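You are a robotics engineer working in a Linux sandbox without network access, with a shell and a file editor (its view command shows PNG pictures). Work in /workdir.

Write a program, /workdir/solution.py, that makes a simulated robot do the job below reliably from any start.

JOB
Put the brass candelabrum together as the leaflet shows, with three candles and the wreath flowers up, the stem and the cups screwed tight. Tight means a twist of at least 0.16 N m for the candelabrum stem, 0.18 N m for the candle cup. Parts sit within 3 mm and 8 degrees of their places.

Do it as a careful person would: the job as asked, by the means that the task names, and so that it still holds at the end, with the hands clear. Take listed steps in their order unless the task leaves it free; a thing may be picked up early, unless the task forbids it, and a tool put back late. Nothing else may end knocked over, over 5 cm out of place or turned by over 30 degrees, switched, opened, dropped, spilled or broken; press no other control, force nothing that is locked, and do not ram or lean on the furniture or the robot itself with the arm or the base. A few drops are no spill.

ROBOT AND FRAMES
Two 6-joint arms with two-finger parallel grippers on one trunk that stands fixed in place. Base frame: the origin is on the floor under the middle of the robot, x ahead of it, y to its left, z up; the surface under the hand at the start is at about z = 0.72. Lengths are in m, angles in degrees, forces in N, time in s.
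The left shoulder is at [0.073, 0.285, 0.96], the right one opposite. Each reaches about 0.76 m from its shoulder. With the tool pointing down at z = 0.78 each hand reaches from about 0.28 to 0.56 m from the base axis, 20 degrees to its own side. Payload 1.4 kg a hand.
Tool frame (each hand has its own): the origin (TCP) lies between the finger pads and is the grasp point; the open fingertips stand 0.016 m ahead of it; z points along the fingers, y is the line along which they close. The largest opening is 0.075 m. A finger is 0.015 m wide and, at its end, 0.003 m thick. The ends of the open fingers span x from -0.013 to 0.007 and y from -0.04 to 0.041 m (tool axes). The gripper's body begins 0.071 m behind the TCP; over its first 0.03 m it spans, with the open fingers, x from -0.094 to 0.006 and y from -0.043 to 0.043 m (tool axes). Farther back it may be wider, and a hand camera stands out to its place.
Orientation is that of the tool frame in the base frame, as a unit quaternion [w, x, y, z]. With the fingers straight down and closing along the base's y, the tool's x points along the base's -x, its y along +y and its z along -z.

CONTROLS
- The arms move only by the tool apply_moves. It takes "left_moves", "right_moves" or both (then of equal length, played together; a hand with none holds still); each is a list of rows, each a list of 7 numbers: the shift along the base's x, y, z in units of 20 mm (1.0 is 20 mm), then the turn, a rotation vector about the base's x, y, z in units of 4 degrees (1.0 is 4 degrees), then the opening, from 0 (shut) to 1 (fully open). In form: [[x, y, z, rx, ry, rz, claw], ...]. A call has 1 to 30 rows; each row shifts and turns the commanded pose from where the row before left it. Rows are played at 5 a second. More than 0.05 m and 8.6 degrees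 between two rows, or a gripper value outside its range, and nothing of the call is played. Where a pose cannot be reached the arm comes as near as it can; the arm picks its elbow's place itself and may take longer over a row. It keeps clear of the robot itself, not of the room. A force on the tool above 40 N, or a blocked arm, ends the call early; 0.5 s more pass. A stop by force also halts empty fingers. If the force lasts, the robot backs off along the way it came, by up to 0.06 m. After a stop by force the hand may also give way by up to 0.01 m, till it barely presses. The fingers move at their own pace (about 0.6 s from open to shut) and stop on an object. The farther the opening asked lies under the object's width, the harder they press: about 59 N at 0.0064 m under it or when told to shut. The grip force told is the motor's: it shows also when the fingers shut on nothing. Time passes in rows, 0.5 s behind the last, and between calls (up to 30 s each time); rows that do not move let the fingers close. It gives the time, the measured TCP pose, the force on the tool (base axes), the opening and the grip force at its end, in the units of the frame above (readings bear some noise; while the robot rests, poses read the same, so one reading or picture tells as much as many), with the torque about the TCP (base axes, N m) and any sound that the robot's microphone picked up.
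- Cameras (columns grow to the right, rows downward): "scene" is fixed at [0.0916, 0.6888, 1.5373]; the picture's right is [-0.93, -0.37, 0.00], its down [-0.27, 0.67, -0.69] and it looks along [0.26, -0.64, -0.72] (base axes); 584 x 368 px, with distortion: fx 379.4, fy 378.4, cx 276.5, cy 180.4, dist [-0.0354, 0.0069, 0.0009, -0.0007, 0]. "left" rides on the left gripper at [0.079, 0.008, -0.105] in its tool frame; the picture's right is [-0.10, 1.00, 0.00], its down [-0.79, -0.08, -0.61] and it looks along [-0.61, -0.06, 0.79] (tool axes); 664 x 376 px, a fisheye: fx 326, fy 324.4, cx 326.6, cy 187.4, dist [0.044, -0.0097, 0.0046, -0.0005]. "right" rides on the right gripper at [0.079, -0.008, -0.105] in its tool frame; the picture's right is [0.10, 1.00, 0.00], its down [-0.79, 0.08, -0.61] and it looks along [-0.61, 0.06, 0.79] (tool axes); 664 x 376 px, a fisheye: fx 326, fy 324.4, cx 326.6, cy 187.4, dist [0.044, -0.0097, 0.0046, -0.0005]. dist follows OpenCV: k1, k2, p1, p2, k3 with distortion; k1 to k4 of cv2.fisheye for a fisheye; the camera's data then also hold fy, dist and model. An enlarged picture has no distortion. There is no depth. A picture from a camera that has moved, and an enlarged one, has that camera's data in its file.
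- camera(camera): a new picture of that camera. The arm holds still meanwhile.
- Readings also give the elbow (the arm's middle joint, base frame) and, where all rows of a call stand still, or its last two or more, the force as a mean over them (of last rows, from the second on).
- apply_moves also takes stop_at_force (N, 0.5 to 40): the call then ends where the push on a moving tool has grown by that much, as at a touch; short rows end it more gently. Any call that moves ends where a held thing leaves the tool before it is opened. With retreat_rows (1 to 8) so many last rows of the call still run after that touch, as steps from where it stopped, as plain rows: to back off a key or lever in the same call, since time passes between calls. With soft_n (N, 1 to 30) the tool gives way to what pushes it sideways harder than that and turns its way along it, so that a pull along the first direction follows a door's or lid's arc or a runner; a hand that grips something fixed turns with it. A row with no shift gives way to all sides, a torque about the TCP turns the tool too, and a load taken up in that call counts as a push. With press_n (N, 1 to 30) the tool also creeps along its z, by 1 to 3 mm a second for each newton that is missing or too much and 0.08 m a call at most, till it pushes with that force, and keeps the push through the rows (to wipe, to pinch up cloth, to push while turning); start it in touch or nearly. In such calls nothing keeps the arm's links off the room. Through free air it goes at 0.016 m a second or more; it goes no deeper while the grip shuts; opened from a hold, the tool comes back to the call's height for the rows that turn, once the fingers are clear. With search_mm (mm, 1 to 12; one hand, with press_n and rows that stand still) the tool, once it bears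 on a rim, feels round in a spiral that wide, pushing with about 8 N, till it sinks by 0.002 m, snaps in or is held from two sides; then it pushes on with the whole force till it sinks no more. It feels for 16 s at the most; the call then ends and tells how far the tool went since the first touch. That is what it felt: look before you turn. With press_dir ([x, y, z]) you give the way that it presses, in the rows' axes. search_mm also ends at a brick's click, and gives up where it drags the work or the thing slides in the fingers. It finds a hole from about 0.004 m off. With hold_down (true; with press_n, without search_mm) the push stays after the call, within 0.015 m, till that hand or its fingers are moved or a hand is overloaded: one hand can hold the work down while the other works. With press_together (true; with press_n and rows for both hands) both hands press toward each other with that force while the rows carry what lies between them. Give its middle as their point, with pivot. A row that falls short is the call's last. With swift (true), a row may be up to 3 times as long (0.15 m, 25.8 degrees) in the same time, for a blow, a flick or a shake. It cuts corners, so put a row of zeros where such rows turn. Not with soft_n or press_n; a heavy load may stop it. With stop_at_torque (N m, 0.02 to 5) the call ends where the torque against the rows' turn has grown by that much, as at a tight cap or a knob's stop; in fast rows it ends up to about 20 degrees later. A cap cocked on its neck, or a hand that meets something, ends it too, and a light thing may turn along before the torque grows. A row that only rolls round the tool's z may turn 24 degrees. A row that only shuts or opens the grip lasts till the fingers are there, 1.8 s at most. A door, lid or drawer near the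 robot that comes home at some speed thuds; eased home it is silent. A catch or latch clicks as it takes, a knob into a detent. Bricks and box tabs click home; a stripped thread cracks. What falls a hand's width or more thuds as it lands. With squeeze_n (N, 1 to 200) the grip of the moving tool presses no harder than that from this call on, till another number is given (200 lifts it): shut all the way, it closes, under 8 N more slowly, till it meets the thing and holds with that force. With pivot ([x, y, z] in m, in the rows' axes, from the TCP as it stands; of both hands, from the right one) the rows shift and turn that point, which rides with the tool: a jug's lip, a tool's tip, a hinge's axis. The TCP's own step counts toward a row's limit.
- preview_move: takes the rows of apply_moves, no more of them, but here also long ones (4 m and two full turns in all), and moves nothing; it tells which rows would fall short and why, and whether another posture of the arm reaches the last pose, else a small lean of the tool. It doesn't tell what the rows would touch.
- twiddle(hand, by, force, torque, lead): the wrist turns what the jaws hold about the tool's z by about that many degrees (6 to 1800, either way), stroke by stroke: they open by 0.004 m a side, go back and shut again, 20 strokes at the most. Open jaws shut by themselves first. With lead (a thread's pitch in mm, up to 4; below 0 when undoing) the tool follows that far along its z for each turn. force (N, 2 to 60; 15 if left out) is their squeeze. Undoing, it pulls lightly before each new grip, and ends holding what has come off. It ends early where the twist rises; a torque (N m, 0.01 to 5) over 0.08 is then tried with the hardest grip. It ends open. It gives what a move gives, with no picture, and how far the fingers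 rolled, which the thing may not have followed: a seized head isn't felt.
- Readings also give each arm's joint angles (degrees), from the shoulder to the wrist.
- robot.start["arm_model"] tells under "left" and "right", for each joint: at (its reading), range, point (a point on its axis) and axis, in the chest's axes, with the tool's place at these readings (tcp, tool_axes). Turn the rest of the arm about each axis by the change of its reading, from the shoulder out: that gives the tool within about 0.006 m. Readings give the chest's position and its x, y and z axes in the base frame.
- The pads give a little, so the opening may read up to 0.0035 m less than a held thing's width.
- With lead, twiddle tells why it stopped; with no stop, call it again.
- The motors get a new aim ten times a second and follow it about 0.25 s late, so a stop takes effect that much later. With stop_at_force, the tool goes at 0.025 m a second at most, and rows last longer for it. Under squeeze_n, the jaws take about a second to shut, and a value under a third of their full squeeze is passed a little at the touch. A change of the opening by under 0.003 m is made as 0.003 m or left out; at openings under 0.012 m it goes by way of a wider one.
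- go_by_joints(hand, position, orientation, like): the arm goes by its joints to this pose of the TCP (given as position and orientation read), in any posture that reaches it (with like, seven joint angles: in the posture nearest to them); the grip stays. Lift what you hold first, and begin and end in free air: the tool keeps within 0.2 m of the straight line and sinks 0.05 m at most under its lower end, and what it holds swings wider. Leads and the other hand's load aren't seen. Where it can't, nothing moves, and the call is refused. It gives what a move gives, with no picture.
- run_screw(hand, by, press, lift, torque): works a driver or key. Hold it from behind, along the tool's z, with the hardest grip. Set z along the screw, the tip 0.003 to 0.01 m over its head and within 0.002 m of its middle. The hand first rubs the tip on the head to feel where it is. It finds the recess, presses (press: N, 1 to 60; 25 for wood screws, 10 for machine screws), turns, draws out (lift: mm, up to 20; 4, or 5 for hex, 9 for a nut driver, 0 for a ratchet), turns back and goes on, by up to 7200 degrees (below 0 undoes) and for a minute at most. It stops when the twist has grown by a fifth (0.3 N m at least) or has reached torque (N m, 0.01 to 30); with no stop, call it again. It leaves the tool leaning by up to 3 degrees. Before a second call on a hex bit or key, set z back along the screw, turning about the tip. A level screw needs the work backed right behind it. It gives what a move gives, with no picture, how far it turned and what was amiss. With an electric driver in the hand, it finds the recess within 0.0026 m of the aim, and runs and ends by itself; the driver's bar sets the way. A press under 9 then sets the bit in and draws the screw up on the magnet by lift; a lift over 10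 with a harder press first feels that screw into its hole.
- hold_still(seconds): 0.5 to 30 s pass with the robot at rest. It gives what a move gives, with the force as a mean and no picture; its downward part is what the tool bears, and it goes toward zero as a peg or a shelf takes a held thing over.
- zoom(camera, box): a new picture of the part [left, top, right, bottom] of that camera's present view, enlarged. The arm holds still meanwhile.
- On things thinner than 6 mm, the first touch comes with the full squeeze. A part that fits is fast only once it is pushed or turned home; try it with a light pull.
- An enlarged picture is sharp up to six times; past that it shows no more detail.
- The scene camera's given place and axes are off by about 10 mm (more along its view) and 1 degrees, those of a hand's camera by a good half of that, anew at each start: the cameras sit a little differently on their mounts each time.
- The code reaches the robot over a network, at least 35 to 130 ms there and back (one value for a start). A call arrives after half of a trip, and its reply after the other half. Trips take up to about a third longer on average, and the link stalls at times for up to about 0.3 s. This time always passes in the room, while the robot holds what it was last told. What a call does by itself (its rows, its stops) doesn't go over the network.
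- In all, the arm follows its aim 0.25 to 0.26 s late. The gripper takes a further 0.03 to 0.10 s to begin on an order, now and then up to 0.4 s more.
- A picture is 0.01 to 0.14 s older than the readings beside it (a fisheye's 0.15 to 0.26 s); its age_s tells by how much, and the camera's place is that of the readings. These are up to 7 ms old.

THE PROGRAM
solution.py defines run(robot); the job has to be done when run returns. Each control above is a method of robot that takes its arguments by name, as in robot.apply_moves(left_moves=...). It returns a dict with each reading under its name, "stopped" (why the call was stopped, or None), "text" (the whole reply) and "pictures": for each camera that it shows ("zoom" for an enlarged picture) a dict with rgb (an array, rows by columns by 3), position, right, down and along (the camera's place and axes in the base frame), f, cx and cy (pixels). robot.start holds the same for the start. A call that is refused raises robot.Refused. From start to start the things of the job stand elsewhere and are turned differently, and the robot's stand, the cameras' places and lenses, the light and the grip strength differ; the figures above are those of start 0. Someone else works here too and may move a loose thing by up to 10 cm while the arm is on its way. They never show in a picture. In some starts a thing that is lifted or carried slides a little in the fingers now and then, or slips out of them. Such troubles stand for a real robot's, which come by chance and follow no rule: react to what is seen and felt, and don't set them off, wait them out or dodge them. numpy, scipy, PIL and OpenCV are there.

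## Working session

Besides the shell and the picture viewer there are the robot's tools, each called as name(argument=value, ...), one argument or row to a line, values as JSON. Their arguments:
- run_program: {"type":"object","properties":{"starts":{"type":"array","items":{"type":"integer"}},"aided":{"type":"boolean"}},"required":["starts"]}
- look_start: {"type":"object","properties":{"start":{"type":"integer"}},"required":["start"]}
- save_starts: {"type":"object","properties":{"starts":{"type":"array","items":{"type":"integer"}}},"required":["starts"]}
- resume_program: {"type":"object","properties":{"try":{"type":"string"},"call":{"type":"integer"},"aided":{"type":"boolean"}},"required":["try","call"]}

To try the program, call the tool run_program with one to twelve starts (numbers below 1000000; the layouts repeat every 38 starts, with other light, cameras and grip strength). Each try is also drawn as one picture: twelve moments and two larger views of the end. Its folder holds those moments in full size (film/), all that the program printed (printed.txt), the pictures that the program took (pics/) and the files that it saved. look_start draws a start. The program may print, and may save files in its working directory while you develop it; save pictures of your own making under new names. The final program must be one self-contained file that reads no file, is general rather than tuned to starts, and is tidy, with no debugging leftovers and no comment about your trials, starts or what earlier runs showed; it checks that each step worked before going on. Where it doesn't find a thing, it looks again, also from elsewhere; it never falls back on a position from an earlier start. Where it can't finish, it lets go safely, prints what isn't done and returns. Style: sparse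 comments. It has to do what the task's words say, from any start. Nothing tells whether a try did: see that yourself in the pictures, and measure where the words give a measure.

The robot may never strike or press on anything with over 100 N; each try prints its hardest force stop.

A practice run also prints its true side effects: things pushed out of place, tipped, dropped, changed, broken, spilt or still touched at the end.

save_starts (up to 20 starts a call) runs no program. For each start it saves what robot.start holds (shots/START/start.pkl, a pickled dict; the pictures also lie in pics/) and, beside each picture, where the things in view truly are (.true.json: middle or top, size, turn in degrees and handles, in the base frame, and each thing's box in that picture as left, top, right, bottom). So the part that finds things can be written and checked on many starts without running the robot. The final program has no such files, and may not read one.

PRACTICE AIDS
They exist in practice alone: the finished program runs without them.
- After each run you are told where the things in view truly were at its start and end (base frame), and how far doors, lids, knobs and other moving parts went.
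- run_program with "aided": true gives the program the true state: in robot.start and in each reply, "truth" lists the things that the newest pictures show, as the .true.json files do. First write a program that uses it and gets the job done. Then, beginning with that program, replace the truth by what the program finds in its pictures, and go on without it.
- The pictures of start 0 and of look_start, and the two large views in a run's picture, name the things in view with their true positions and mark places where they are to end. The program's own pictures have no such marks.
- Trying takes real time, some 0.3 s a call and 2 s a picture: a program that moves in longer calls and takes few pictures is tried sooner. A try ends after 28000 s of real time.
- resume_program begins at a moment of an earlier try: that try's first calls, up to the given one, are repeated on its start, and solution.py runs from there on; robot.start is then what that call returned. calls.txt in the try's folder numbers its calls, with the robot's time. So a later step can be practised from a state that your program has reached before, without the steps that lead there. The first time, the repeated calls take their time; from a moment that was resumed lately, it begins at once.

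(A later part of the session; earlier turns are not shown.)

```bash
cd /workdir && ls -la . src dev && wc -l src/*.py dev/*.py
```

```text
.:
total 112
drwxr-xr-x  8 agent agent  4096 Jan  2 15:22 .
drwxr-xr-x 22 root  root   4096 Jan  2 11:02 ..
drwxr-xr-x  3 agent agent  4096 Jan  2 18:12 dev
drwxr-xr-x  2 agent agent  4096 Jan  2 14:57 pics
drwxr-xr-x 29 agent agent  4096 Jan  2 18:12 runs
drwxr-xr-x 42 agent agent  4096 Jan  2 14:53 shots
-rw-r--r--  1 agent agent 77755 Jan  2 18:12 solution.py
drwxr-xr-x  2 agent agent  4096 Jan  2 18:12 src
drwxr-xr-x  3 agent agent  4096 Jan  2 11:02 start0

dev:
total 10284
drwxr-xr-x 3 agent agent    4096 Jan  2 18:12 .
drwxr-xr-x 8 agent agent    4096 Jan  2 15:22 ..
drwxr-xr-x 2 agent agent    4096 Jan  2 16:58 __pycache__
-rw-r--r-- 1 agent agent    4657 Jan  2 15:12 ba.py
-rw-r--r-- 1 agent agent 5137132 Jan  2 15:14 ba_007_start1.pkl
-rw-r--r-- 1 agent agent 5178732 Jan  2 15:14 ba_007_start5.pkl
-rw-r--r-- 1 agent agent     319 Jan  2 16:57 build.py
-rw-r--r-- 1 agent agent     613 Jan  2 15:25 cal_0.1489.pkl
-rw-r--r-- 1 agent agent    1848 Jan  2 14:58 cam.py
-rw-r--r-- 1 agent agent     786 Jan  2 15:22 devkit.py
-rw-r--r-- 1 agent agent    1181 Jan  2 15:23 e1.py
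-rw-r--r-- 1 agent agent     599 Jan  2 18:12 e10.py
-rw-r--r-- 1 agent agent    2928 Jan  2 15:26 e2.py
-rw-r--r-- 1 agent agent    2341 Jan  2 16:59 e3.py
-rw-r--r-- 1 agent agent     855 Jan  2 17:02 e4.py
-rw-r--r-- 1 agent agent     245 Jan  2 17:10 e5.py
-rw-r--r-- 1 agent agent    1008 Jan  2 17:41 e6.py
-rw-r--r-- 1 agent agent     523 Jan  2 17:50 e7.py
-rw-r--r-- 1 agent agent     739 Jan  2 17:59 e8.py
-rw-r--r-- 1 agent agent     855 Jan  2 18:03 e9.py
-rw-r--r-- 1 agent agent    2490 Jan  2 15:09 fit.py
-rw-r--r-- 1 agent agent    1329 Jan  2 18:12 jkit.py
-rw-r--r-- 1 agent agent    2147 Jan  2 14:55 kin.py
-rw-r--r-- 1 agent agent     746 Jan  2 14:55 kin0.py
-rw-r--r-- 1 agent agent     359 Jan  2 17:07 last.py
-rw-r--r-- 1 agent agent     873 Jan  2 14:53 lay.py
-rw-r--r-- 1 agent agent    2696 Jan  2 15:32 lib.py
-rw-r--r-- 1 agent agent    1435 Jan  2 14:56 mv0.py
-rw-r--r-- 1 agent agent    4263 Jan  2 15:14 pba.py
-rw-r--r-- 1 agent agent    1388 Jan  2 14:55 plotlay.py
-rw-r--r-- 1 agent agent     999 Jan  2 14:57 sheet.py
-rw-r--r-- 1 agent agent    2643 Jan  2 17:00 st_foot.pkl
-rw-r--r-- 1 agent agent    2842 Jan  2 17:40 st_over.pkl
-rw-r--r-- 1 agent agent    2704 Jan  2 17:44 st_screwed.pkl
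-rw-r--r-- 1 agent agent    2738 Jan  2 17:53 st_seated.pkl
-rw-r--r-- 1 agent agent    2704 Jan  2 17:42 st_stands.pkl
-rw-r--r-- 1 agent agent    2808 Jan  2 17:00 st_stem.pkl
-rw-r--r-- 1 agent agent     611 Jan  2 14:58 t1.py
-rw-r--r-- 1 agent agent     988 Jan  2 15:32 t10.py
-rw-r--r-- 1 agent agent     434 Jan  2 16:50 t11.py
-rw-r--r-- 1 agent agent    1409 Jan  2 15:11 t2.py
-rw-r--r-- 1 agent agent     913 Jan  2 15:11 t3.py
-rw-r--r-- 1 agent agent     731 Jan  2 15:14 t4.py
-rw-r--r-- 1 agent agent     165 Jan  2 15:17 t5.py
-rw-r--r-- 1 agent agent    2937 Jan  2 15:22 t6.py
-rw-r--r-- 1 agent agent      90 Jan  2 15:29 t7.py
-rw-r--r-- 1 agent agent     782 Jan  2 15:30 t8.py
-rw-r--r-- 1 agent agent     915 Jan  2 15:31 t9.py
-rw-r--r-- 1 agent agent    9544 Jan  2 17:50 xkit.py

src:
total 88
drwxr-xr-x 2 agent agent  4096 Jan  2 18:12 .
drwxr-xr-x 8 agent agent  4096 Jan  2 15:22 ..
-rw-r--r-- 1 agent agent 12839 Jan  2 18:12 a_arm.py
-rw-r--r-- 1 agent agent  9130 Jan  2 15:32 b_view.py
-rw-r--r-- 1 agent agent 10854 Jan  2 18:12 c_parts.py
-rw-r--r-- 1 agent agent  9599 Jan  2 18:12 d_plan.py
-rw-r--r-- 1 agent agent 10033 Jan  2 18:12 f_hands.py
-rw-r--r-- 1 agent agent 13034 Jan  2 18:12 g_job.py
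   314 src/a_arm.py
   182 src/b_view.py
   227 src/c_parts.py
   203 src/d_plan.py
   209 src/f_hands.py
   244 src/g_job.py
    75 dev/ba.py
     8 dev/build.py
    36 dev/cam.py
    15 dev/devkit.py
    23 dev/e1.py
     7 dev/e10.py
    43 dev/e2.py
    42 dev/e3.py
    17 dev/e4.py
     5 dev/e5.py
    16 dev/e6.py
    10 dev/e7.py
    12 dev/e8.py
    15 dev/e9.py
    39 dev/fit.py
    19 dev/jkit.py
    42 dev/kin.py
    20 dev/kin0.py
     5 dev/last.py
    15 dev/lay.py
    52 dev/lib.py
    24 dev/mv0.py
    57 dev/pba.py
    24 dev/plotlay.py
    17 dev/sheet.py
    14 dev/t1.py
    13 dev/t10.py
    13 dev/t11.py
    20 dev/t2.py
    16 dev/t3.py
    12 dev/t4.py
     3 dev/t5.py
    47 dev/t6.py
     3 dev/t7.py
    12 dev/t8.py
    14 dev/t9.py
   137 dev/xkit.py
  2321 total
```

```bash
cd /workdir && cat src/a_arm.py
```

```text
"""Assembles the brass candelabrum: stem, wreath, cross arm, drip pans, cups, candles."""
import collections
import itertools

import cv2
import numpy as np
from scipy import linalg, ndimage, sparse
from scipy.spatial import ConvexHull
from scipy.spatial.transform import Rotation

TABLE = 0.72
X, Y, Z = np.eye(3)
MM = 0.001
DEG = np.pi / 180


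class Trouble(Exception):
    """A step did not work."""


def log(*words):
    print(*words)


def unit(v):
    v = np.asarray(v, float)
    return v / (np.linalg.norm(v, axis=-1, keepdims=True) + 1e-12)


def norm(v):
    return np.linalg.norm(v, axis=-1)


def skew(v):
    m = np.zeros(np.shape(v) + (3,))
    m[..., 2, 1], m[..., 0, 2], m[..., 1, 0] = np.moveaxis(v, -1, 0)
    return m - np.swapaxes(m, -1, -2)


def turn(v):
    v = np.asarray(v, float)
    a = norm(v)[..., None, None] + 1e-12
    k = skew(v) / a
    return np.eye(3) + np.sin(a) * k + (1 - np.cos(a)) * (k @ k)


def turn_of(m):
    return Rotation.from_matrix(m).as_rotvec()


def angle(a, b):
    return np.arccos(np.clip((unit(a) * unit(b)).sum(-1), -1, 1))


def swing(a, b):
    """The shortest turn that takes direction a to b."""
    return turn(unit(np.cross(a, b)) * angle(a, b)[..., None])


def wrap(a):
    return (a + np.pi) % (2 * np.pi) - np.pi


def heading(a):
    return np.stack([np.cos(a), np.sin(a), 0 * a], -1)


def downward(yaw, pitch=0.0, roll=0.0):
    """Fingers down with the camera facing along yaw; pitch leans the fingertips that way."""
    yaw, pitch, roll = (np.asarray(a, float)[..., None] for a in (yaw, pitch, roll))
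    return turn(Z * yaw) @ turn(-Y * pitch) @ turn(X * roll) @ np.diag([-1.0, 1.0, -1.0])


# ---------------------------------------------------------------- arms

LOW = np.array([-100, -70, 28, -87, 10, -117]) * DEG
HIGH = np.array([100, 110, 165, 87, 170, 117]) * DEG
LINK_MASS = np.array([1.4, 1.0, 0.45, 0.4, 0.7])
FLEX = np.array([0.0, 0.057, 0.0, 0.34, 0.47, 0.0]) * DEG
PLAY = np.array([0.14, 0.035, 0.03, 0.02, 0.05, 0.035]) * DEG
DROOP = np.array([0.0, 0.0, 0.0, 0.12, 0.055, 0.03]) * DEG
LAG = np.array([0.23, 0.62, 0.42, 0.35, 0.33, 0.38]) * DEG
SCATTER = 0.14 * DEG
OPENING = 0.075
MOUNTS = {"left": ([0.07945, 0.00727, -0.10703], [-0.49623, -0.54761, 1.60189]),
          "right": ([0.0799, -0.00825, -0.10427], [-0.53334, -0.48399, 1.41573])}


class Chain:
    """Kinematics of one arm; all methods take stacks of postures."""

    def __init__(self, side):
        s = self.side = side
        self.points = np.array([[0.06, 0.3 * s, 0.96], [0.08, 0.3 * s, 0.96], [0.08, 0.3 * s, 1.224],
                                [0.02, 0.3 * s, 1.469], [-0.0195, 0.3 * s, 1.543], [0.02, 0.2647 * s, 1.543]])
        self.axes = np.array([-s * Z, Y, Y, Y, -s * X, Y])
        self.tcp = np.array([0.064, 0.1337 * s, 1.543])
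        self.tool = np.array([X, s * Z, -s * Y]).T

    def frames(self, q):
        q = np.asarray(q, float)
        steps = turn(self.axes * q[..., None])
        rot, at = np.eye(3), np.broadcast_to(self.points[0], q.shape[:-1] + (3,))
        points, axes = [], []
        for i, link in enumerate(np.diff(np.vstack([self.points, self.tcp]), axis=0)):
            rot = rot @ steps[..., i, :, :]
            points.append(at)
            axes.append(rot @ self.axes[i])
            at = at + rot @ link
        return at, rot @ self.tool, np.stack(points, -2), np.stack(axes, -2)

    def pose(self, q):
        return self.frames(q)[:2]

    def jacobian(self, q, point=None):
        p, _, points, axes = self.frames(q)
        p = p if point is None else point
        return np.swapaxes(np.concatenate([np.cross(axes, p[..., None, :] - points), axes], -1), -1, -2)

    def solve(self, p, rot):
        """Joint angles for tool poses, and how far they stay from the joints' limits (below 0: out of reach)."""
        s = self.side
        wrist = p - rot @ [0.044, 0, 0.1663] - self.points[0]
        bearing = np.arctan2(wrist[..., 1], wrist[..., 0])
        m = turn(-Z * bearing[..., None]) @ rot @ self.tool.T
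        pitch = np.arctan2(-s * m[..., 0, 1], -s * m[..., 2, 1])
        r = np.hypot(wrist[..., 0], wrist[..., 1]) - 0.02 - 0.074 * np.sin(pitch)
        z = wrist[..., 2] - 0.074 * np.cos(pitch)
        upper, fore, crook = 0.264, np.hypot(0.06, 0.245), np.arctan2(0.06, 0.245)
        elbow = np.arccos(np.clip((r * r + z * z - upper ** 2 - fore ** 2) / (2 * upper * fore), -1, 1))
        shoulder = np.arctan2(r, z) - np.arctan2(fore * np.sin(elbow), upper + fore * np.cos(elbow))
        q = np.stack([-s * bearing, shoulder, elbow + crook, wrap(pitch - shoulder - elbow - crook),
                      np.arccos(np.clip(m[..., 1, 1], -1, 1)), np.arctan2(-s * m[..., 1, 0], s * m[..., 1, 2])], -1)
        return q, np.minimum(q - LOW, HIGH - q).min(-1)

    def bend(self, q, load=0.0):
        """How far the links sag beyond the motors under their weight."""
        p, rot, points, axes = self.frames(q)
        centres = [*((points[1:4] + points[2:5]) / 2), points[5], p + rot @ [-0.03, 0, -0.09], p]
        torque = np.zeros(6)
        for k, (centre, mass) in enumerate(zip(centres, [*LINK_MASS, load])):
            torque[:k + 2] += (axes * np.cross(centre - points, -9.81 * mass * Z)).sum(1)[:k + 2]
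        return FLEX * torque + DROOP * np.tanh(torque / 0.05)


class Arm:
    """One arm. Poses are true ones: the readings corrected by the calibration."""

    def __init__(self, robot, hand):
        self.robot, self.hand = robot, hand
        self.side = 1 if hand == "left" else -1
        self.chain = Chain(self.side)
        self.zero = np.zeros(6)
        self.eye, self.eye_rot = np.array(MOUNTS[hand][0]), turn(MOUNTS[hand][1])
        self.lens = robot.start["pictures"].get(hand) or robot.camera(camera=hand)["pictures"][hand]
        self.other = None
        self.part = self.hold = None
        self.load = 0.0
        self.opening = OPENING
        self.play = np.zeros(6)
        self.motor = None
        self.read(robot.start)
        self.aim = self.motor.copy()

    def read(self, reply):
        def get(name):
            return np.array(reply[f"{self.hand}_{name}"], float)

        q = np.delete(get("joint angles"), 2) * DEG
        p, rot = self.chain.pose(q)
        told = Rotation.from_quat(np.roll(get("orientation"), -1)).as_matrix()
        weight = np.array([1e4] * 3 + [1.7e3] * 3)
        rows = np.vstack([self.chain.jacobian(q) * weight[:, None], 2e3 * np.eye(6)])
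        miss = np.r_[get("position") - p, turn_of(told @ rot.T)] * weight
        q = q + np.linalg.lstsq(rows, np.r_[miss, np.zeros(6)], rcond=None)[0]
        if self.motor is not None:
            self.play = np.clip(self.play - (q - self.motor), -PLAY, PLAY)
        self.motor = q
        self.slack = self.chain.bend(q, self.load) + self.play
        self.gap, self.force, self.torque = float(get("finger_gap")), get("contact_force"), get("torque")
        self.grip_force = float(get("grasp_force"))
        self.reply = reply
        if self.part:
            self.part.place(self.hold, *self.pose)

    @property
    def q(self):
        return self.motor + self.zero + self.slack

    @property
    def pose(self):
        return self.chain.pose(self.q)

    @property
    def p(self):
        return self.pose[0]

    @property
    def rot(self):
        return self.pose[1]

    def rows(self, aims):
        p, rot = self.chain.pose(np.vstack([self.aim, aims]))
        steps = np.c_[np.diff(p, axis=0) / 0.02, turn_of(rot[1:] @ np.swapaxes(rot[:-1], 1, 2)) / (4 * DEG)]
        return [[*step, self.opening / OPENING] for step in steps.tolist()]

    def send(self, rows, **options):
        reply = self.robot.apply_moves(**{f"{self.hand}_moves": rows}, **options)
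        self.read(reply)
        return reply["stopped"]

    def resync(self):
        self.aim = self.motor.copy()

    def follow(self, path, rest=0, free=True, **options):
        """Plays a list of true postures, leading each joint by what its friction takes."""
        path = np.atleast_2d(path)
        goals = path - self.zero - self.chain.bend(path[-1], self.load)
        aims, aim, at, play, run = [], self.aim, self.motor, self.play, np.zeros(6)
        for goal in goals:
            step = goal - (at + play)
            moves = np.abs(step) > 0.04 * DEG
            run = np.where(moves, np.where(run * step > 0, run, 0) + step, run)
            play = np.where(moves, -np.sign(step) * PLAY, play)
            at = np.where(moves, goal - play, at)
            aim = np.where(moves, at + np.sign(step) * LAG, aim)
            aims.append(aim)
        aims = self.spread(aims + [aim] * rest)
        for i in range(0, len(aims), 30):
            stopped = self.send(self.rows(aims[i:i + 30]), **options)
            self.aim = aims[i:i + 30][-1]
            if stopped:
                self.resync()
                return stopped
        if free:
            lead = self.aim - self.motor
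            drift = np.where(np.abs(run) > 0.8 * DEG, np.sign(run) * LAG, np.clip(lead, -1.2 * LAG, 1.2 * LAG)) - lead
            self.aim = self.aim + drift * np.clip(np.abs(drift).max() / (0.7 * DEG), 0.3, 1) ** 2
        return None

    def spread(self, aims):
        """Splits steps that are too long for one row."""
        out, last = [], self.aim
        for aim in aims:
            (p0, p1), (r0, r1) = self.chain.pose(np.array([last, aim]))
            n = int(max(norm(p1 - p0) / 0.042, norm(turn_of(r1 @ r0.T)) / (7.5 * DEG))) + 1
            out += list(np.linspace(last, aim, n + 1)[1:])
            last = aim
        return np.array(out)

    def solve(self, p, rot):
        q, room = self.chain.solve(p, rot)
        return q, np.minimum(room, np.minimum(q - self.zero - LOW, HIGH + self.zero - q).min(-1))

    def line(self, p, rot, step=0.02, start=None):
        """Postures along a straight line to a pose, or None if the arm can't follow it."""
        p0, r0 = self.chain.pose(self.q if start is None else start)
        spin = turn_of(rot @ r0.T)
        n = int(max(norm(p - p0) / step, norm(spin) / (step * 4))) + 1
        t = np.arange(1, n + 1)[:, None] / n
        path, room = self.solve(p0 + t * (p - p0), turn(t * spin) @ r0)
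        return path if room.min() > -DEG else None

    def move(self, p, rot=None, step=0.02, **options):
        path = self.line(np.asarray(p, float), self.rot if rot is None else rot, step)
        if path is None:
            raise Trouble(f"the {self.hand} hand cannot reach {np.round(p, 3)}")
        return self.follow(path, **options)

    def sweep(self, q, start=None, pace=1.0):
        """Postures along a straight line in joint space, easing in and out."""
        q0 = self.q if start is None else start
        p, rot = self.chain.pose(np.linspace(q0, q, 9))
        far = norm(np.diff(p, axis=0)).sum() / 0.035
        wide = norm(turn_of(rot[1:] @ np.swapaxes(rot[:-1], 1, 2))).sum() / (7 * DEG)
        n = int(max(far, wide) * 1.25 / pace) + 2
        t = np.arange(1, n + 1) / n
        return q0 + np.outer(t - 0.4 * np.sin(2 * np.pi * t) / (2 * np.pi), q - q0)

    def nudge(self, point, shift, weight=(1, 1, 0.25)):
        """Shifts a point of the tool by a few millimetres with as few joints as will do, for each lands a little off."""
        jac = self.chain.jacobian(self.q, point) * np.r_[weight, 0.05, 0.05, 0.02][:, None]
        want = np.r_[shift * weight, 0, 0, 0]
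        choices = []
        for used in itertools.product([0, 1], repeat=6):
            step = np.linalg.lstsq(jac * used, want, rcond=None)[0]
            choices.append((norm(jac @ step - want) ** 2 + ((jac * used * SCATTER) ** 2).sum(), list(step)))
        step = np.array(min(choices)[1])
        if step.any():
            self.follow([self.q + step], rest=1, free=False)
        return step.any()

    def grip(self, opening, force=None):
        self.opening = float(np.clip(opening, 0, OPENING))
        options = {} if force is None else {"squeeze_n": force}
        return self.send([[0] * 6 + [self.opening / OPENING]] * 2, **options)

    def wait(self, rows=2):
        return self.send([[0] * 6 + [self.opening / OPENING]] * rows)

    def camera(self):
        p, rot = self.pose
        return p + rot @ self.eye, rot @ self.eye_rot

    def look(self):
        return View(self.robot.camera(camera=self.hand)["pictures"][self.hand], self)

    def zoom(self, point, radius):
        """An enlarged picture of what lies within the radius of a point."""
        lens = View(self.lens, self)
        half = np.clip(radius / norm(point - lens.p) * lens.f[0], 56, lens.size[1] / 2 - 2)
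        u, v = np.clip(lens.project(point), half, lens.size - half)
        box = [int(round(k)) for k in (u - half, v - half, u + half, v + half)]
        return View(self.robot.zoom(camera=self.hand, box=box)["pictures"]["zoom"], self)
```

```bash
cd /workdir && cat src/b_view.py src/c_parts.py
```

```text
# ---------------------------------------------------------------- cameras

class View:
    """A picture from a hand camera, placed by the calibrated arm."""

    def __init__(self, picture, arm):
        self.rgb = np.asarray(picture["rgb"])[..., :3]
        self.size = np.array(self.rgb.shape[1::-1])
        self.f = np.array([picture["f"], picture.get("fy", picture["f"])], float)
        self.centre = np.array([picture["cx"], picture["cy"]], float) - 0.5
        self.k = np.array(picture["dist"], float) if picture.get("model") == "fisheye" else None
        self.hand, self.bent, self.gap = arm.hand, arm.motor + arm.slack, arm.gap
        self.place(arm)
        self.hands = hand_pieces(self.tcp, self.tool, arm.gap, own=True)
        if arm.other:
            self.hands += hand_pieces(*arm.other.pose, arm.other.gap)

    def place(self, arm):
        self.tcp, self.tool = arm.chain.pose(self.bent + arm.zero)
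        self.p, self.rot = self.tcp + self.tool @ arm.eye, self.tool @ arm.eye_rot

    def warp(self, t):
        k, t2 = self.k, t * t
        return 1 + t2 * (k[0] + t2 * (k[1] + t2 * (k[2] + t2 * k[3])))

    def project(self, points):
        c = (points - self.p) @ self.rot
        if self.k is None:
            scale = 1 / np.maximum(c[..., 2], 1e-3)
        else:
            r = np.hypot(c[..., 0], c[..., 1]) + 1e-9
            t = np.minimum(np.arctan2(r, c[..., 2]), 1.6)
            scale = t * self.warp(t) / r
        return c[..., :2] * scale[..., None] * self.f + self.centre

    def own_rays(self, pixels):
        xy = (pixels - self.centre) / self.f
        r = norm(xy)[..., None] + 1e-9
        if self.k is None:
            return unit(np.concatenate([xy, np.ones_like(r)], -1))
        t = r
        for _ in range(6):
            t = r / self.warp(t)
        return np.concatenate([xy / r * np.sin(t), np.cos(t)], -1)

    def rays(self, pixels):
        return self.own_rays(np.asarray(pixels, float)) @ self.rot.T

    def inside(self, pixels, margin=0):
        return ((pixels >= margin) & (pixels <= self.size - 1 - margin)).all(-1)


def sample(image, pixels):
    flat = np.asarray(pixels, np.float32).reshape(-1, 2)
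    grid = np.pad(flat, ((0, -len(flat) % 1024), (0, 0))).reshape(-1, 1024, 2)
    out = cv2.remap(image, grid, None, cv2.INTER_LINEAR, borderMode=cv2.BORDER_REPLICATE)
    return out.reshape((-1,) + image.shape[2:])[:len(flat)].reshape(np.shape(pixels)[:-1] + image.shape[2:])


def own_fingers(views):
    """The pixels that stay dark in all of a hand's pictures."""
    bright = np.sort([cv2.GaussianBlur(v.rgb.max(-1), (0, 0), 1) for v in views], axis=0)[-2]
    labels, _ = ndimage.label(bright < 0.42 * np.percentile(bright, 75))
    return np.isin(labels, np.setdiff1d(labels[-1], [0]))


def feature_tracks(views, hidden):
    """Points of the room seen in several views: per sighting its view, track and ray."""
    sift = cv2.SIFT_create(1200, contrastThreshold=0.02)
    found = []
    for v in views:
        mask = 255 - 255 * cv2.dilate(hidden[v.hand].astype(np.uint8), np.ones((13, 13), np.uint8))
        points, marks = sift.detectAndCompute(cv2.cvtColor(v.rgb, cv2.COLOR_RGB2GRAY), mask)
        rays = v.own_rays(np.array([k.pt for k in points]) - 0.25)
        found.append((rays, np.sqrt(marks / marks.sum(1, keepdims=True))))
    first = np.r_[0, np.cumsum([len(rays) for rays, _ in found])]
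    links = []
    for i, j in itertools.combinations(range(len(views)), 2):
        like = found[i][1] @ found[j][1].T
        a, b = np.arange(len(like)), like.argmax(1)
        best, mutual = like[a, b], like.argmax(0)[b] == a
        like[a, b] = 0
        ra, rb = found[i][0], found[j][0][b]
        plane = unit(np.cross(ra @ views[i].rot.T, views[j].p - views[i].p))
        ok = mutual & (1 - best < 0.62 * (1 - like.max(1))) & (np.abs((plane * (rb @ views[j].rot.T)).sum(1)) < 0.2)
        if ok.sum() < 14:
            continue
        _, fits = cv2.findEssentialMat(ra[ok, :2] / ra[ok, 2:], rb[ok, :2] / rb[ok, 2:], np.eye(3), cv2.RANSAC, 0.99, 0.003)
        if fits is not None and fits.sum() >= 12:
            links.append(np.c_[first[i] + a[ok], first[j] + b[ok]][fits.ravel() > 0])
    if len(links) < len(views):
        raise Trouble("the pictures have too little in common to calibrate the arms")
    links = np.vstack(links)
    graph = sparse.coo_matrix((np.ones(len(links)), links.T), shape=(first[-1],) * 2)
    track = sparse.csgraph.connected_components(graph, directed=False)[1]
    view = np.repeat(np.arange(len(views)), np.diff(first))
    count = np.bincount(track)
    distinct = np.bincount(np.unique(np.c_[track, view], axis=0)[:, 0])
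    keep = ((count >= 2) & (count == distinct))[track]
    return view[keep], np.unique(track[keep], return_inverse=True)[1], np.vstack([rays for rays, _ in found])[keep]


def calibrate(arms, views, hidden):
    """Bundle adjustment of the joints' zeros and the cameras' mounts."""
    view, track, seen = feature_tracks(views, hidden)
    n, names = len(views), list(arms)
    across = unit(np.cross(seen, Y))
    across = np.stack([across, np.cross(seen, across)], 1)
    x = np.zeros(24 + 6 * n)
    spread = np.r_[np.tile([0.025] * 6 + [0.005] * 3 + [0.008] * 3, 2), np.tile([3e-4] * 3 + [1e-3] * 3, n)]

    def cameras():
        places, rots, effect = [], [], np.zeros((n, 6, len(x)))
        for i, v in enumerate(views):
            arm, o, own = arms[v.hand], 12 * names.index(v.hand), 24 + 6 * i
            q = v.bent + arm.zero + x[o:o + 6]
            p, rot = arm.chain.pose(q)
            eye = p + rot @ (arm.eye + x[o + 6:o + 9])
            places.append(eye + x[own:own + 3])
            rots.append(turn(x[own + 3:own + 6]) @ rot @ turn(x[o + 9:o + 12]) @ arm.eye_rot)
            effect[i, :, o:o + 6] = arm.chain.jacobian(q, eye)
            effect[i, :3, o + 6:o + 9] = effect[i, 3:, o + 9:o + 12] = rot
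            effect[i, :, own:own + 6] = np.eye(6)
        return np.array(places)[view], np.array(rots)[view], effect.reshape(6 * n, -1)

    rows = np.arange(2 * len(view)).repeat(9)
    cols = np.c_[6 * view[:, None] + np.arange(6), 6 * n + 3 * track[:, None] + np.arange(3)].repeat(2, 0).ravel()
    for it in range(20):
        p, rot, effect = cameras()
        ray = np.einsum("nij,nj->ni", rot, seen)
        if it in (0, 4, 8):
            off = np.eye(3) - ray[:, :, None] * ray[:, None, :]
            lhs, rhs = np.zeros((track.max() + 1, 3, 3)), np.zeros((track.max() + 1, 3, 1))
            np.add.at(lhs, track, off + 1e-6 * np.eye(3))
            np.add.at(rhs, track, off @ p[..., None] + 1e-6 * (p + ray)[..., None])
            points = np.linalg.solve(lhs, rhs)[..., 0]
        far = norm(points[track] - p)
        toward = unit(points[track] - p)
        sides = np.einsum("nkj,nij->nki", across, rot)
        miss = np.einsum("nki,ni->nk", sides, toward)
        usable = ((toward * ray).sum(1) > 0.9) & (far > 0.1)
        weight = usable / np.sqrt(1 + (norm(miss) / max(0.0015, 0.06 * 0.68 ** it)) ** 2) / 0.0011
        by_point = (sides - miss[:, :, None] * toward[:, None, :]) / np.maximum(far, 0.1)[:, None, None]
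        blocks = np.concatenate([-by_point, sides @ skew(toward), by_point], 2) * weight[:, None, None]
        jac = sparse.csr_matrix((blocks.ravel(), (rows, cols)))
        cam, pts, res = jac[:, :6 * n], jac[:, 6 * n:], (miss * weight[:, None]).ravel()
        own = (pts.T @ pts + 30 * sparse.identity(pts.shape[1])).tobsr((3, 3))
        own = sparse.bsr_matrix((np.linalg.inv(own.data), own.indices, own.indptr))
        mixed = cam.T @ pts
        lhs = effect.T @ (cam.T @ cam - mixed @ own @ mixed.T).toarray() @ effect + np.diag(spread ** -2)
        step = -np.linalg.solve(lhs, effect.T @ (cam.T @ res - mixed @ (own @ (pts.T @ res))) + x / spread ** 2)
        points = points - (own @ (pts.T @ res + mixed.T @ (effect @ step))).reshape(-1, 3)
        x += step
    good = usable & (norm(miss) < 0.003)
    if good.mean() < 0.5:
        raise Trouble("the arms could not be calibrated")
    for arm, own in zip(arms.values(), x[:24].reshape(2, 12)):
        arm.zero = arm.zero + own[:6]
        arm.eye, arm.eye_rot = arm.eye + own[6:9], turn(own[9:]) @ arm.eye_rot
    for v in views:
        v.place(arms[v.hand])
    log("calibration", good.sum(), len(good), np.median(norm(miss)) * 326, np.round(x[:24].reshape(2, 12)[:, :6] / DEG, 2).tolist())
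    return points[np.bincount(track[good], minlength=len(points)) >= 3]


SURVEY = np.array([
    [46, 4, 109, 66, 90, 46], [12, 21, 99, 38, 63, 96], [-41, 8, 119, 46, 60, 88], [-18, 38, 67, 85, 83, 34],
    [15, 35, 70, 75, 92, -18], [16, 32, 65, 82, 96, -70], [50, 22, 96, 33, 115, -95], [42, 32, 91, 42, 120, -95],
    [8, 11, 122, 33, 124, -94], [-6, 30, 94, 68, 125, -94], [-4, 29, 77, 70, 117, -94], [-19, 31, 72, 71, 104, -83],
    [-18, 23, 87, 51, 109, -92], [-8, -13, 129, 61, 104, -2]]) * DEG
PARK = np.array([-25, -15, 112, 70, 90, 0]) * DEG


def survey(arm):
    views = []
    for q in SURVEY:
        arm.follow(arm.sweep(q), rest=2)
        views.append(arm.look())
    arm.follow(arm.sweep(PARK))
    return views


# ---------------------------------------------------------------- shapes

def ring(centre, axis, radius, n):
    a = np.arange(n) * 2 * np.pi / n
    return np.asarray(centre, float) + radius * heading(a) @ swing(Z, axis).T


def lathe(profile, at=(0, 0, 0), n=48):
    """Convex pieces of a turned shape; the profile lists (radius, height) in mm."""
    rings = [ring(at + z * Z, Z, r, n) * MM for r, z in profile]
    return [np.vstack(pair) for pair in zip(rings, rings[1:])]


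def tube(path, radius):
    path = np.array(path, float)
    return [np.vstack([ring(end, b - a, radius, 16) for end in (a, b)]) * MM for a, b in zip(path, path[1:])]


def block(*spans):
    return np.array(list(itertools.product(*spans)), float) * MM


SPAN = 88 * MM
BRANCH = [(12, 11), (23, 11), (28.5, 8.8), (32, 3), (39, -26), (43, -32.5), (51, -35.6), (79, -37.5), (85.5, -35), (88, -28), (88, -19)]
SHAPES = {
    "foot": lathe([(61.5, 0), (62, 1), (62, 3), (59, 4.5), (34, 7), (32, 11), (18, 17.5), (12, 22), (13, 24)], n=96)
    + lathe([(3.8, 24), (3.8, 34.5), (3.1, 36)]),
    "stem": lathe([(13, 0), (13, 5), (8, 12), (9, 19), (14.5, 28), (14.5, 43.5), (7.5, 61), (7.5, 66), (13, 70), (13, 75)])
    + lathe([(3.7, 75), (3.7, 102), (3.1, 104)]),
    "cup": lathe([(10, 0), (10, 8), (13.5, 13), (13.5, 33), (14.8, 36)]),
    "pan": lathe([(12, 0), (22, 2), (25, 5), (26.7, 11)]),
    "candle": lathe([(11, 0), (11, 94), (9.5, 102), (2, 109)]),
    "wreath": lathe([(52, 1), (58, 6), (59, 12), (54, 18)]),
    "cross": lathe([(11, 0), (13, 3), (13, 17), (11, 20)]) + [
        piece for s in (1, -1) for piece in tube([(s * x, 0, z) for x, z in BRANCH], 4.5)
        + lathe([(5, -19), (11.7, -9.5), (11.7, -4)], s * SPAN / MM * X)
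        + lathe([(3.8, -4), (3.8, 6), (3.1, 8)], s * SPAN / MM * X)],
}


class Part:
    """A part; p is the middle of its underside and the third column of rot its axis."""

    def __init__(self, kind, p, rot=np.eye(3), shape=None):
        self.kind, self.p, self.rot, self.shape = kind, np.array(p, float), rot, shape or SHAPES[kind]

    @property
    def axis(self):
        return self.rot[:, 2]

    @property
    def height(self):
        return self.shape[-1][:, 2].max() if self.kind != "cross" else 0.02

    def at(self, height):
        return self.p + self.axis * height

    def pieces(self):
        return [self.p + piece @ self.rot.T for piece in self.shape]

    @property
    def middle(self):
        return self.at(self.height / 2)

    def copy(self):
        return Part(self.kind, self.p, self.rot, self.shape)

    def within(self, p, rot):
        """The part as seen from a frame."""
        return Part(self.kind, (self.p - p) @ rot, rot.T @ self.rot)

    def place(self, local, p, rot):
        self.p, self.rot = p + rot @ local.p, rot @ local.rot


def finger_pieces(gap):
    """Convex pieces of both fingers in the tool's frame."""
    levels = [(14, -4, 3), (-15, -25, 7), (-38, -47, 16), (-52, -95, 22), (-70, -95, 26)]
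    rims = [block((back, 8.5), (0, thick), (z,)) for z, back, thick in levels]
    return [(np.vstack(pair) + Y * gap / 2) * [1, s, 1] for s in (1, -1) for pair in zip(rims, rims[1:])]


PALM = [block((-97, 8.5), (-46, 46), (-102, -70)), block((-100, -12), (-32, 32), (-200, -102)),
        block((-12, 80), (-16, 16), (-136, -121))]
CAMERA_BODY = np.array([[x, y, z] for x, z in [(69, -122), (89, -100), (123, -130), (101, -150)] for y in (-24, 24)]) * MM


def hand_pieces(p, rot, gap, own=False):
    return [p + piece @ rot.T for piece in finger_pieces(gap) + (PALM[:1] if own else PALM + [CAMERA_BODY])]


def blocked(eye, points, pieces, margin):
    """Which points are hidden from the eye behind convex pieces grown by the margin."""
    out = np.zeros(len(points), bool)
    for piece in pieces:
        planes = ConvexHull(piece).equations
        here = planes[:, :3] @ eye + planes[:, 3] - margin
        slope = (points - eye) @ planes[:, :3].T
        t = -here / np.where(np.abs(slope) < 1e-12, 1e-12, slope)
        out |= np.maximum(np.where(slope < 0, t, 0).max(1), 0) < np.minimum(np.where(slope >= 0, t, 1).min(1), 1)
    return out


# ---------------------------------------------------------------- fitting outlines

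def balanced(view):
    """The picture with the tablecloth's colour cast taken out."""
    if not hasattr(view, "_balanced"):
        image = cv2.GaussianBlur(view.rgb.astype(np.float32), (0, 0), 0.7)
        small = image[::4, ::4].reshape(-1, 3)
        pale = small[(small[:, 2] > 0.62 * small[:, 0]) & (small[:, 2] > 0.5 * np.percentile(small[:, 2], 97))]
        white = np.median(pale / (pale[:, 1:2] + 1), axis=0) if len(pale) > 300 else np.array([1.06, 1, 0.92])
        view._balanced = image / (white / white[1]).astype(np.float32)
    return view._balanced


def yellowness(colour):
    return (colour[..., 1] - colour[..., 2]) / (colour[..., 1] + 25)


def paint(mask, pixels, value=1):
    hull = cv2.convexHull(np.clip(pixels, -9000, 9000).astype(np.float32))
    cv2.fillConvexPoly(mask, np.round(hull * 16).astype(np.int32), value, cv2.LINE_8, 4)


def outline(view, pieces, others=(), pitch=4.0):
    """Points on the outline of convex pieces: their places, pixels and outward normals."""
    mask = np.zeros(view.size[::-1], np.uint8)
    points, normals = [np.zeros((0, 3))], [np.zeros((0, 2))]
    for piece in others:
        if ((piece - view.p) @ view.rot[:, 2]).min() > 0.03:
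            paint(mask, view.project(piece))
    for piece in pieces:
        if ((piece - view.p) @ view.rot[:, 2]).min() < 0.03:
            continue
        pixels = view.project(piece)
        paint(mask, pixels)
        order = cv2.convexHull(pixels.astype(np.float32), returnPoints=False).ravel()
        order = np.r_[order, order[0]]
        edges = np.diff(pixels[order], axis=0)
        run = np.r_[0, np.cumsum(norm(edges))]
        at = np.arange(pitch / 2, run[-1], pitch)
        k = np.searchsorted(run, at, "right") - 1
        points.append(piece[order[k]] + ((at - run[k]) / norm(edges[k]))[:, None] * (piece[order[k + 1]] - piece[order[k]]))
        normals.append(unit(edges[k, ::-1] * [1, -1]))
    points, normals = np.vstack(points), np.vstack(normals)
    pixels = view.project(points)
    keep = view.inside(pixels, 5)
    for out in (2, 4):
        u = np.clip(np.round(pixels + out * normals).astype(int), 0, view.size - 1)
        keep &= mask[u[:, 1], u[:, 0]] == 0
    return points[keep], pixels[keep], normals[keep]


def find_edges(view, pixels, normals, reach, kind):
    """How far along each normal the part's edge lies, and how clear it is."""
    steps = np.arange(-reach - 4, reach + 5)
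    colour = sample(balanced(view), pixels[:, None] + steps[:, None] * normals[:, None])
    if kind == "wreath":
        own = np.clip((0.55 - colour[..., 2] / np.percentile(balanced(view)[::8, ::8, 2], 85)) / 0.3, 0, 1)
    else:
        own = np.clip((yellowness(colour) - 0.04) / 0.4, 0, 1)
    w = 3 if view.k is None else 2
    box = ndimage.uniform_filter1d(own, 3, axis=1)
    inner, outer = np.roll(box, w, 1), np.roll(box, -w, 1)
    slope = norm(np.gradient(colour, axis=1)) / (colour.max(-1) + 60)
    score = (inner - outer + np.minimum(slope * 2.5, 0.6) * (1 - outer))[:, 4:-4]
    rows = np.arange(len(pixels))
    k = (score * (1 - 0.4 * (steps[4:-4] / reach) ** 2)).argmax(1)
    near = k[:, None] + 4 + np.arange(-2, 3)
    peak = norm(np.gradient(colour, axis=1))[rows[:, None], near] ** 3 + 1e-6
    return (steps[near] * peak).sum(1) / peak.sum(1), np.clip((score[rows, k] - 0.15) / 0.45, 0, 1)


def fit(parts, views, spreads, others=(), search=0.006, rounds=9, free=True):
    """Moves the parts until their outlines match the views.

    A spread holds how far a part may shift and turn along the base's axes (6 values, or a covariance). Each
    view may also be off a little. Returns per part the share of its outline that matched and its covariance.
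    """
    n, m = len(parts), len(views)
    prior = linalg.block_diag(*[np.linalg.inv(s) if np.ndim(s) == 2 else np.diag(np.array(s, float) ** -2) for s in spreads],
                              *[np.diag(np.repeat([5e-4, 1.5e-3] if free else [1e-5, 1e-5], 3) ** -2.0)] * m)
    x = np.zeros(6 * (n + m))
    homes = [(k.p, k.rot) for k in (*parts, *views)]
    pivots = [part.middle for part in parts] + [v.p for v in views]
    fixed = [piece for other in others for piece in other.pieces()]
    for it in range(rounds):
        rows, matched, total = [], np.zeros(n), np.zeros(n)
        pieces = [part.pieces() for part in parts]
        for (i, part), (j, v) in itertools.product(enumerate(parts), enumerate(views)):
            rest = fixed + [piece for k in range(n) if k != i for piece in pieces[k]]
            points, pixels, normals = outline(v, pieces[i], rest, 4.0 if v.k is None else 2.5)
            seen = ~blocked(v.p, points, v.hands, 0.0012)
            points, pixels, normals = points[seen], pixels[seen], normals[seen]
            if len(points) < 6:
                continue
            per_metre = v.f[0] / norm(points.mean(0) - v.p)
            reach = int(np.clip(search * 0.62 ** it * per_metre, 3, 60))
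            shift, clear = find_edges(v, pixels, normals, reach, part.kind)
            pull = np.stack([((v.project(points + 1e-4 * e) - pixels) * normals).sum(1) / 1e-4 for e in np.eye(3)], 1)
            jac = np.zeros((len(points), len(x)))
            for k, sign in ((i, 1), (n + j, -1)):
                jac[:, 6 * k:6 * k + 6] = sign * np.c_[pull, np.cross(points - pivots[k] - x[6 * k:6 * k + 3], pull)]
            noise = 0.5 + per_metre * (2e-3 if part.kind == "wreath" else 1e-4)
            rows.append(np.c_[jac, shift, clear, np.full((len(points), 2), [noise, reach])])
            matched[i] += ((np.abs(shift) < 1.6 * noise) & (clear > 0.15)).sum()
            total[i] += len(points)
        if not rows:
            return [(0.0, np.eye(6))] * n
        rows = np.vstack(rows)
        jac, (shift, clear, noise, reach) = rows[:, :-4], rows[:, -4:].T
        step = np.zeros(len(x))
        for scale in (0.6, 0.3, 0.15):
            weight = clear / (1 + ((shift - jac @ step) / np.maximum(noise, scale * reach)) ** 2) / (noise * 2.5) ** 2
            information = jac.T * weight @ jac + prior
            step = np.linalg.solve(information, jac.T @ (weight * shift) - prior @ x)
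        x += step
        for k, thing in enumerate((*parts, *views)):
            spin = turn(x[6 * k + 3:6 * k + 6])
            thing.p, thing.rot = pivots[k] + x[6 * k:6 * k + 3] + spin @ (homes[k][0] - pivots[k]), spin @ homes[k][1]
    for v, (p, rot) in zip(views, homes[n:]):
        v.fitted, v.p, v.rot = (v.p, v.rot), p, rot
    covariance = np.linalg.inv(information)
    return [(matched[i] / max(total[i], 25), covariance[6 * i:6 * i + 6, 6 * i:6 * i + 6]) for i in range(n)]
```

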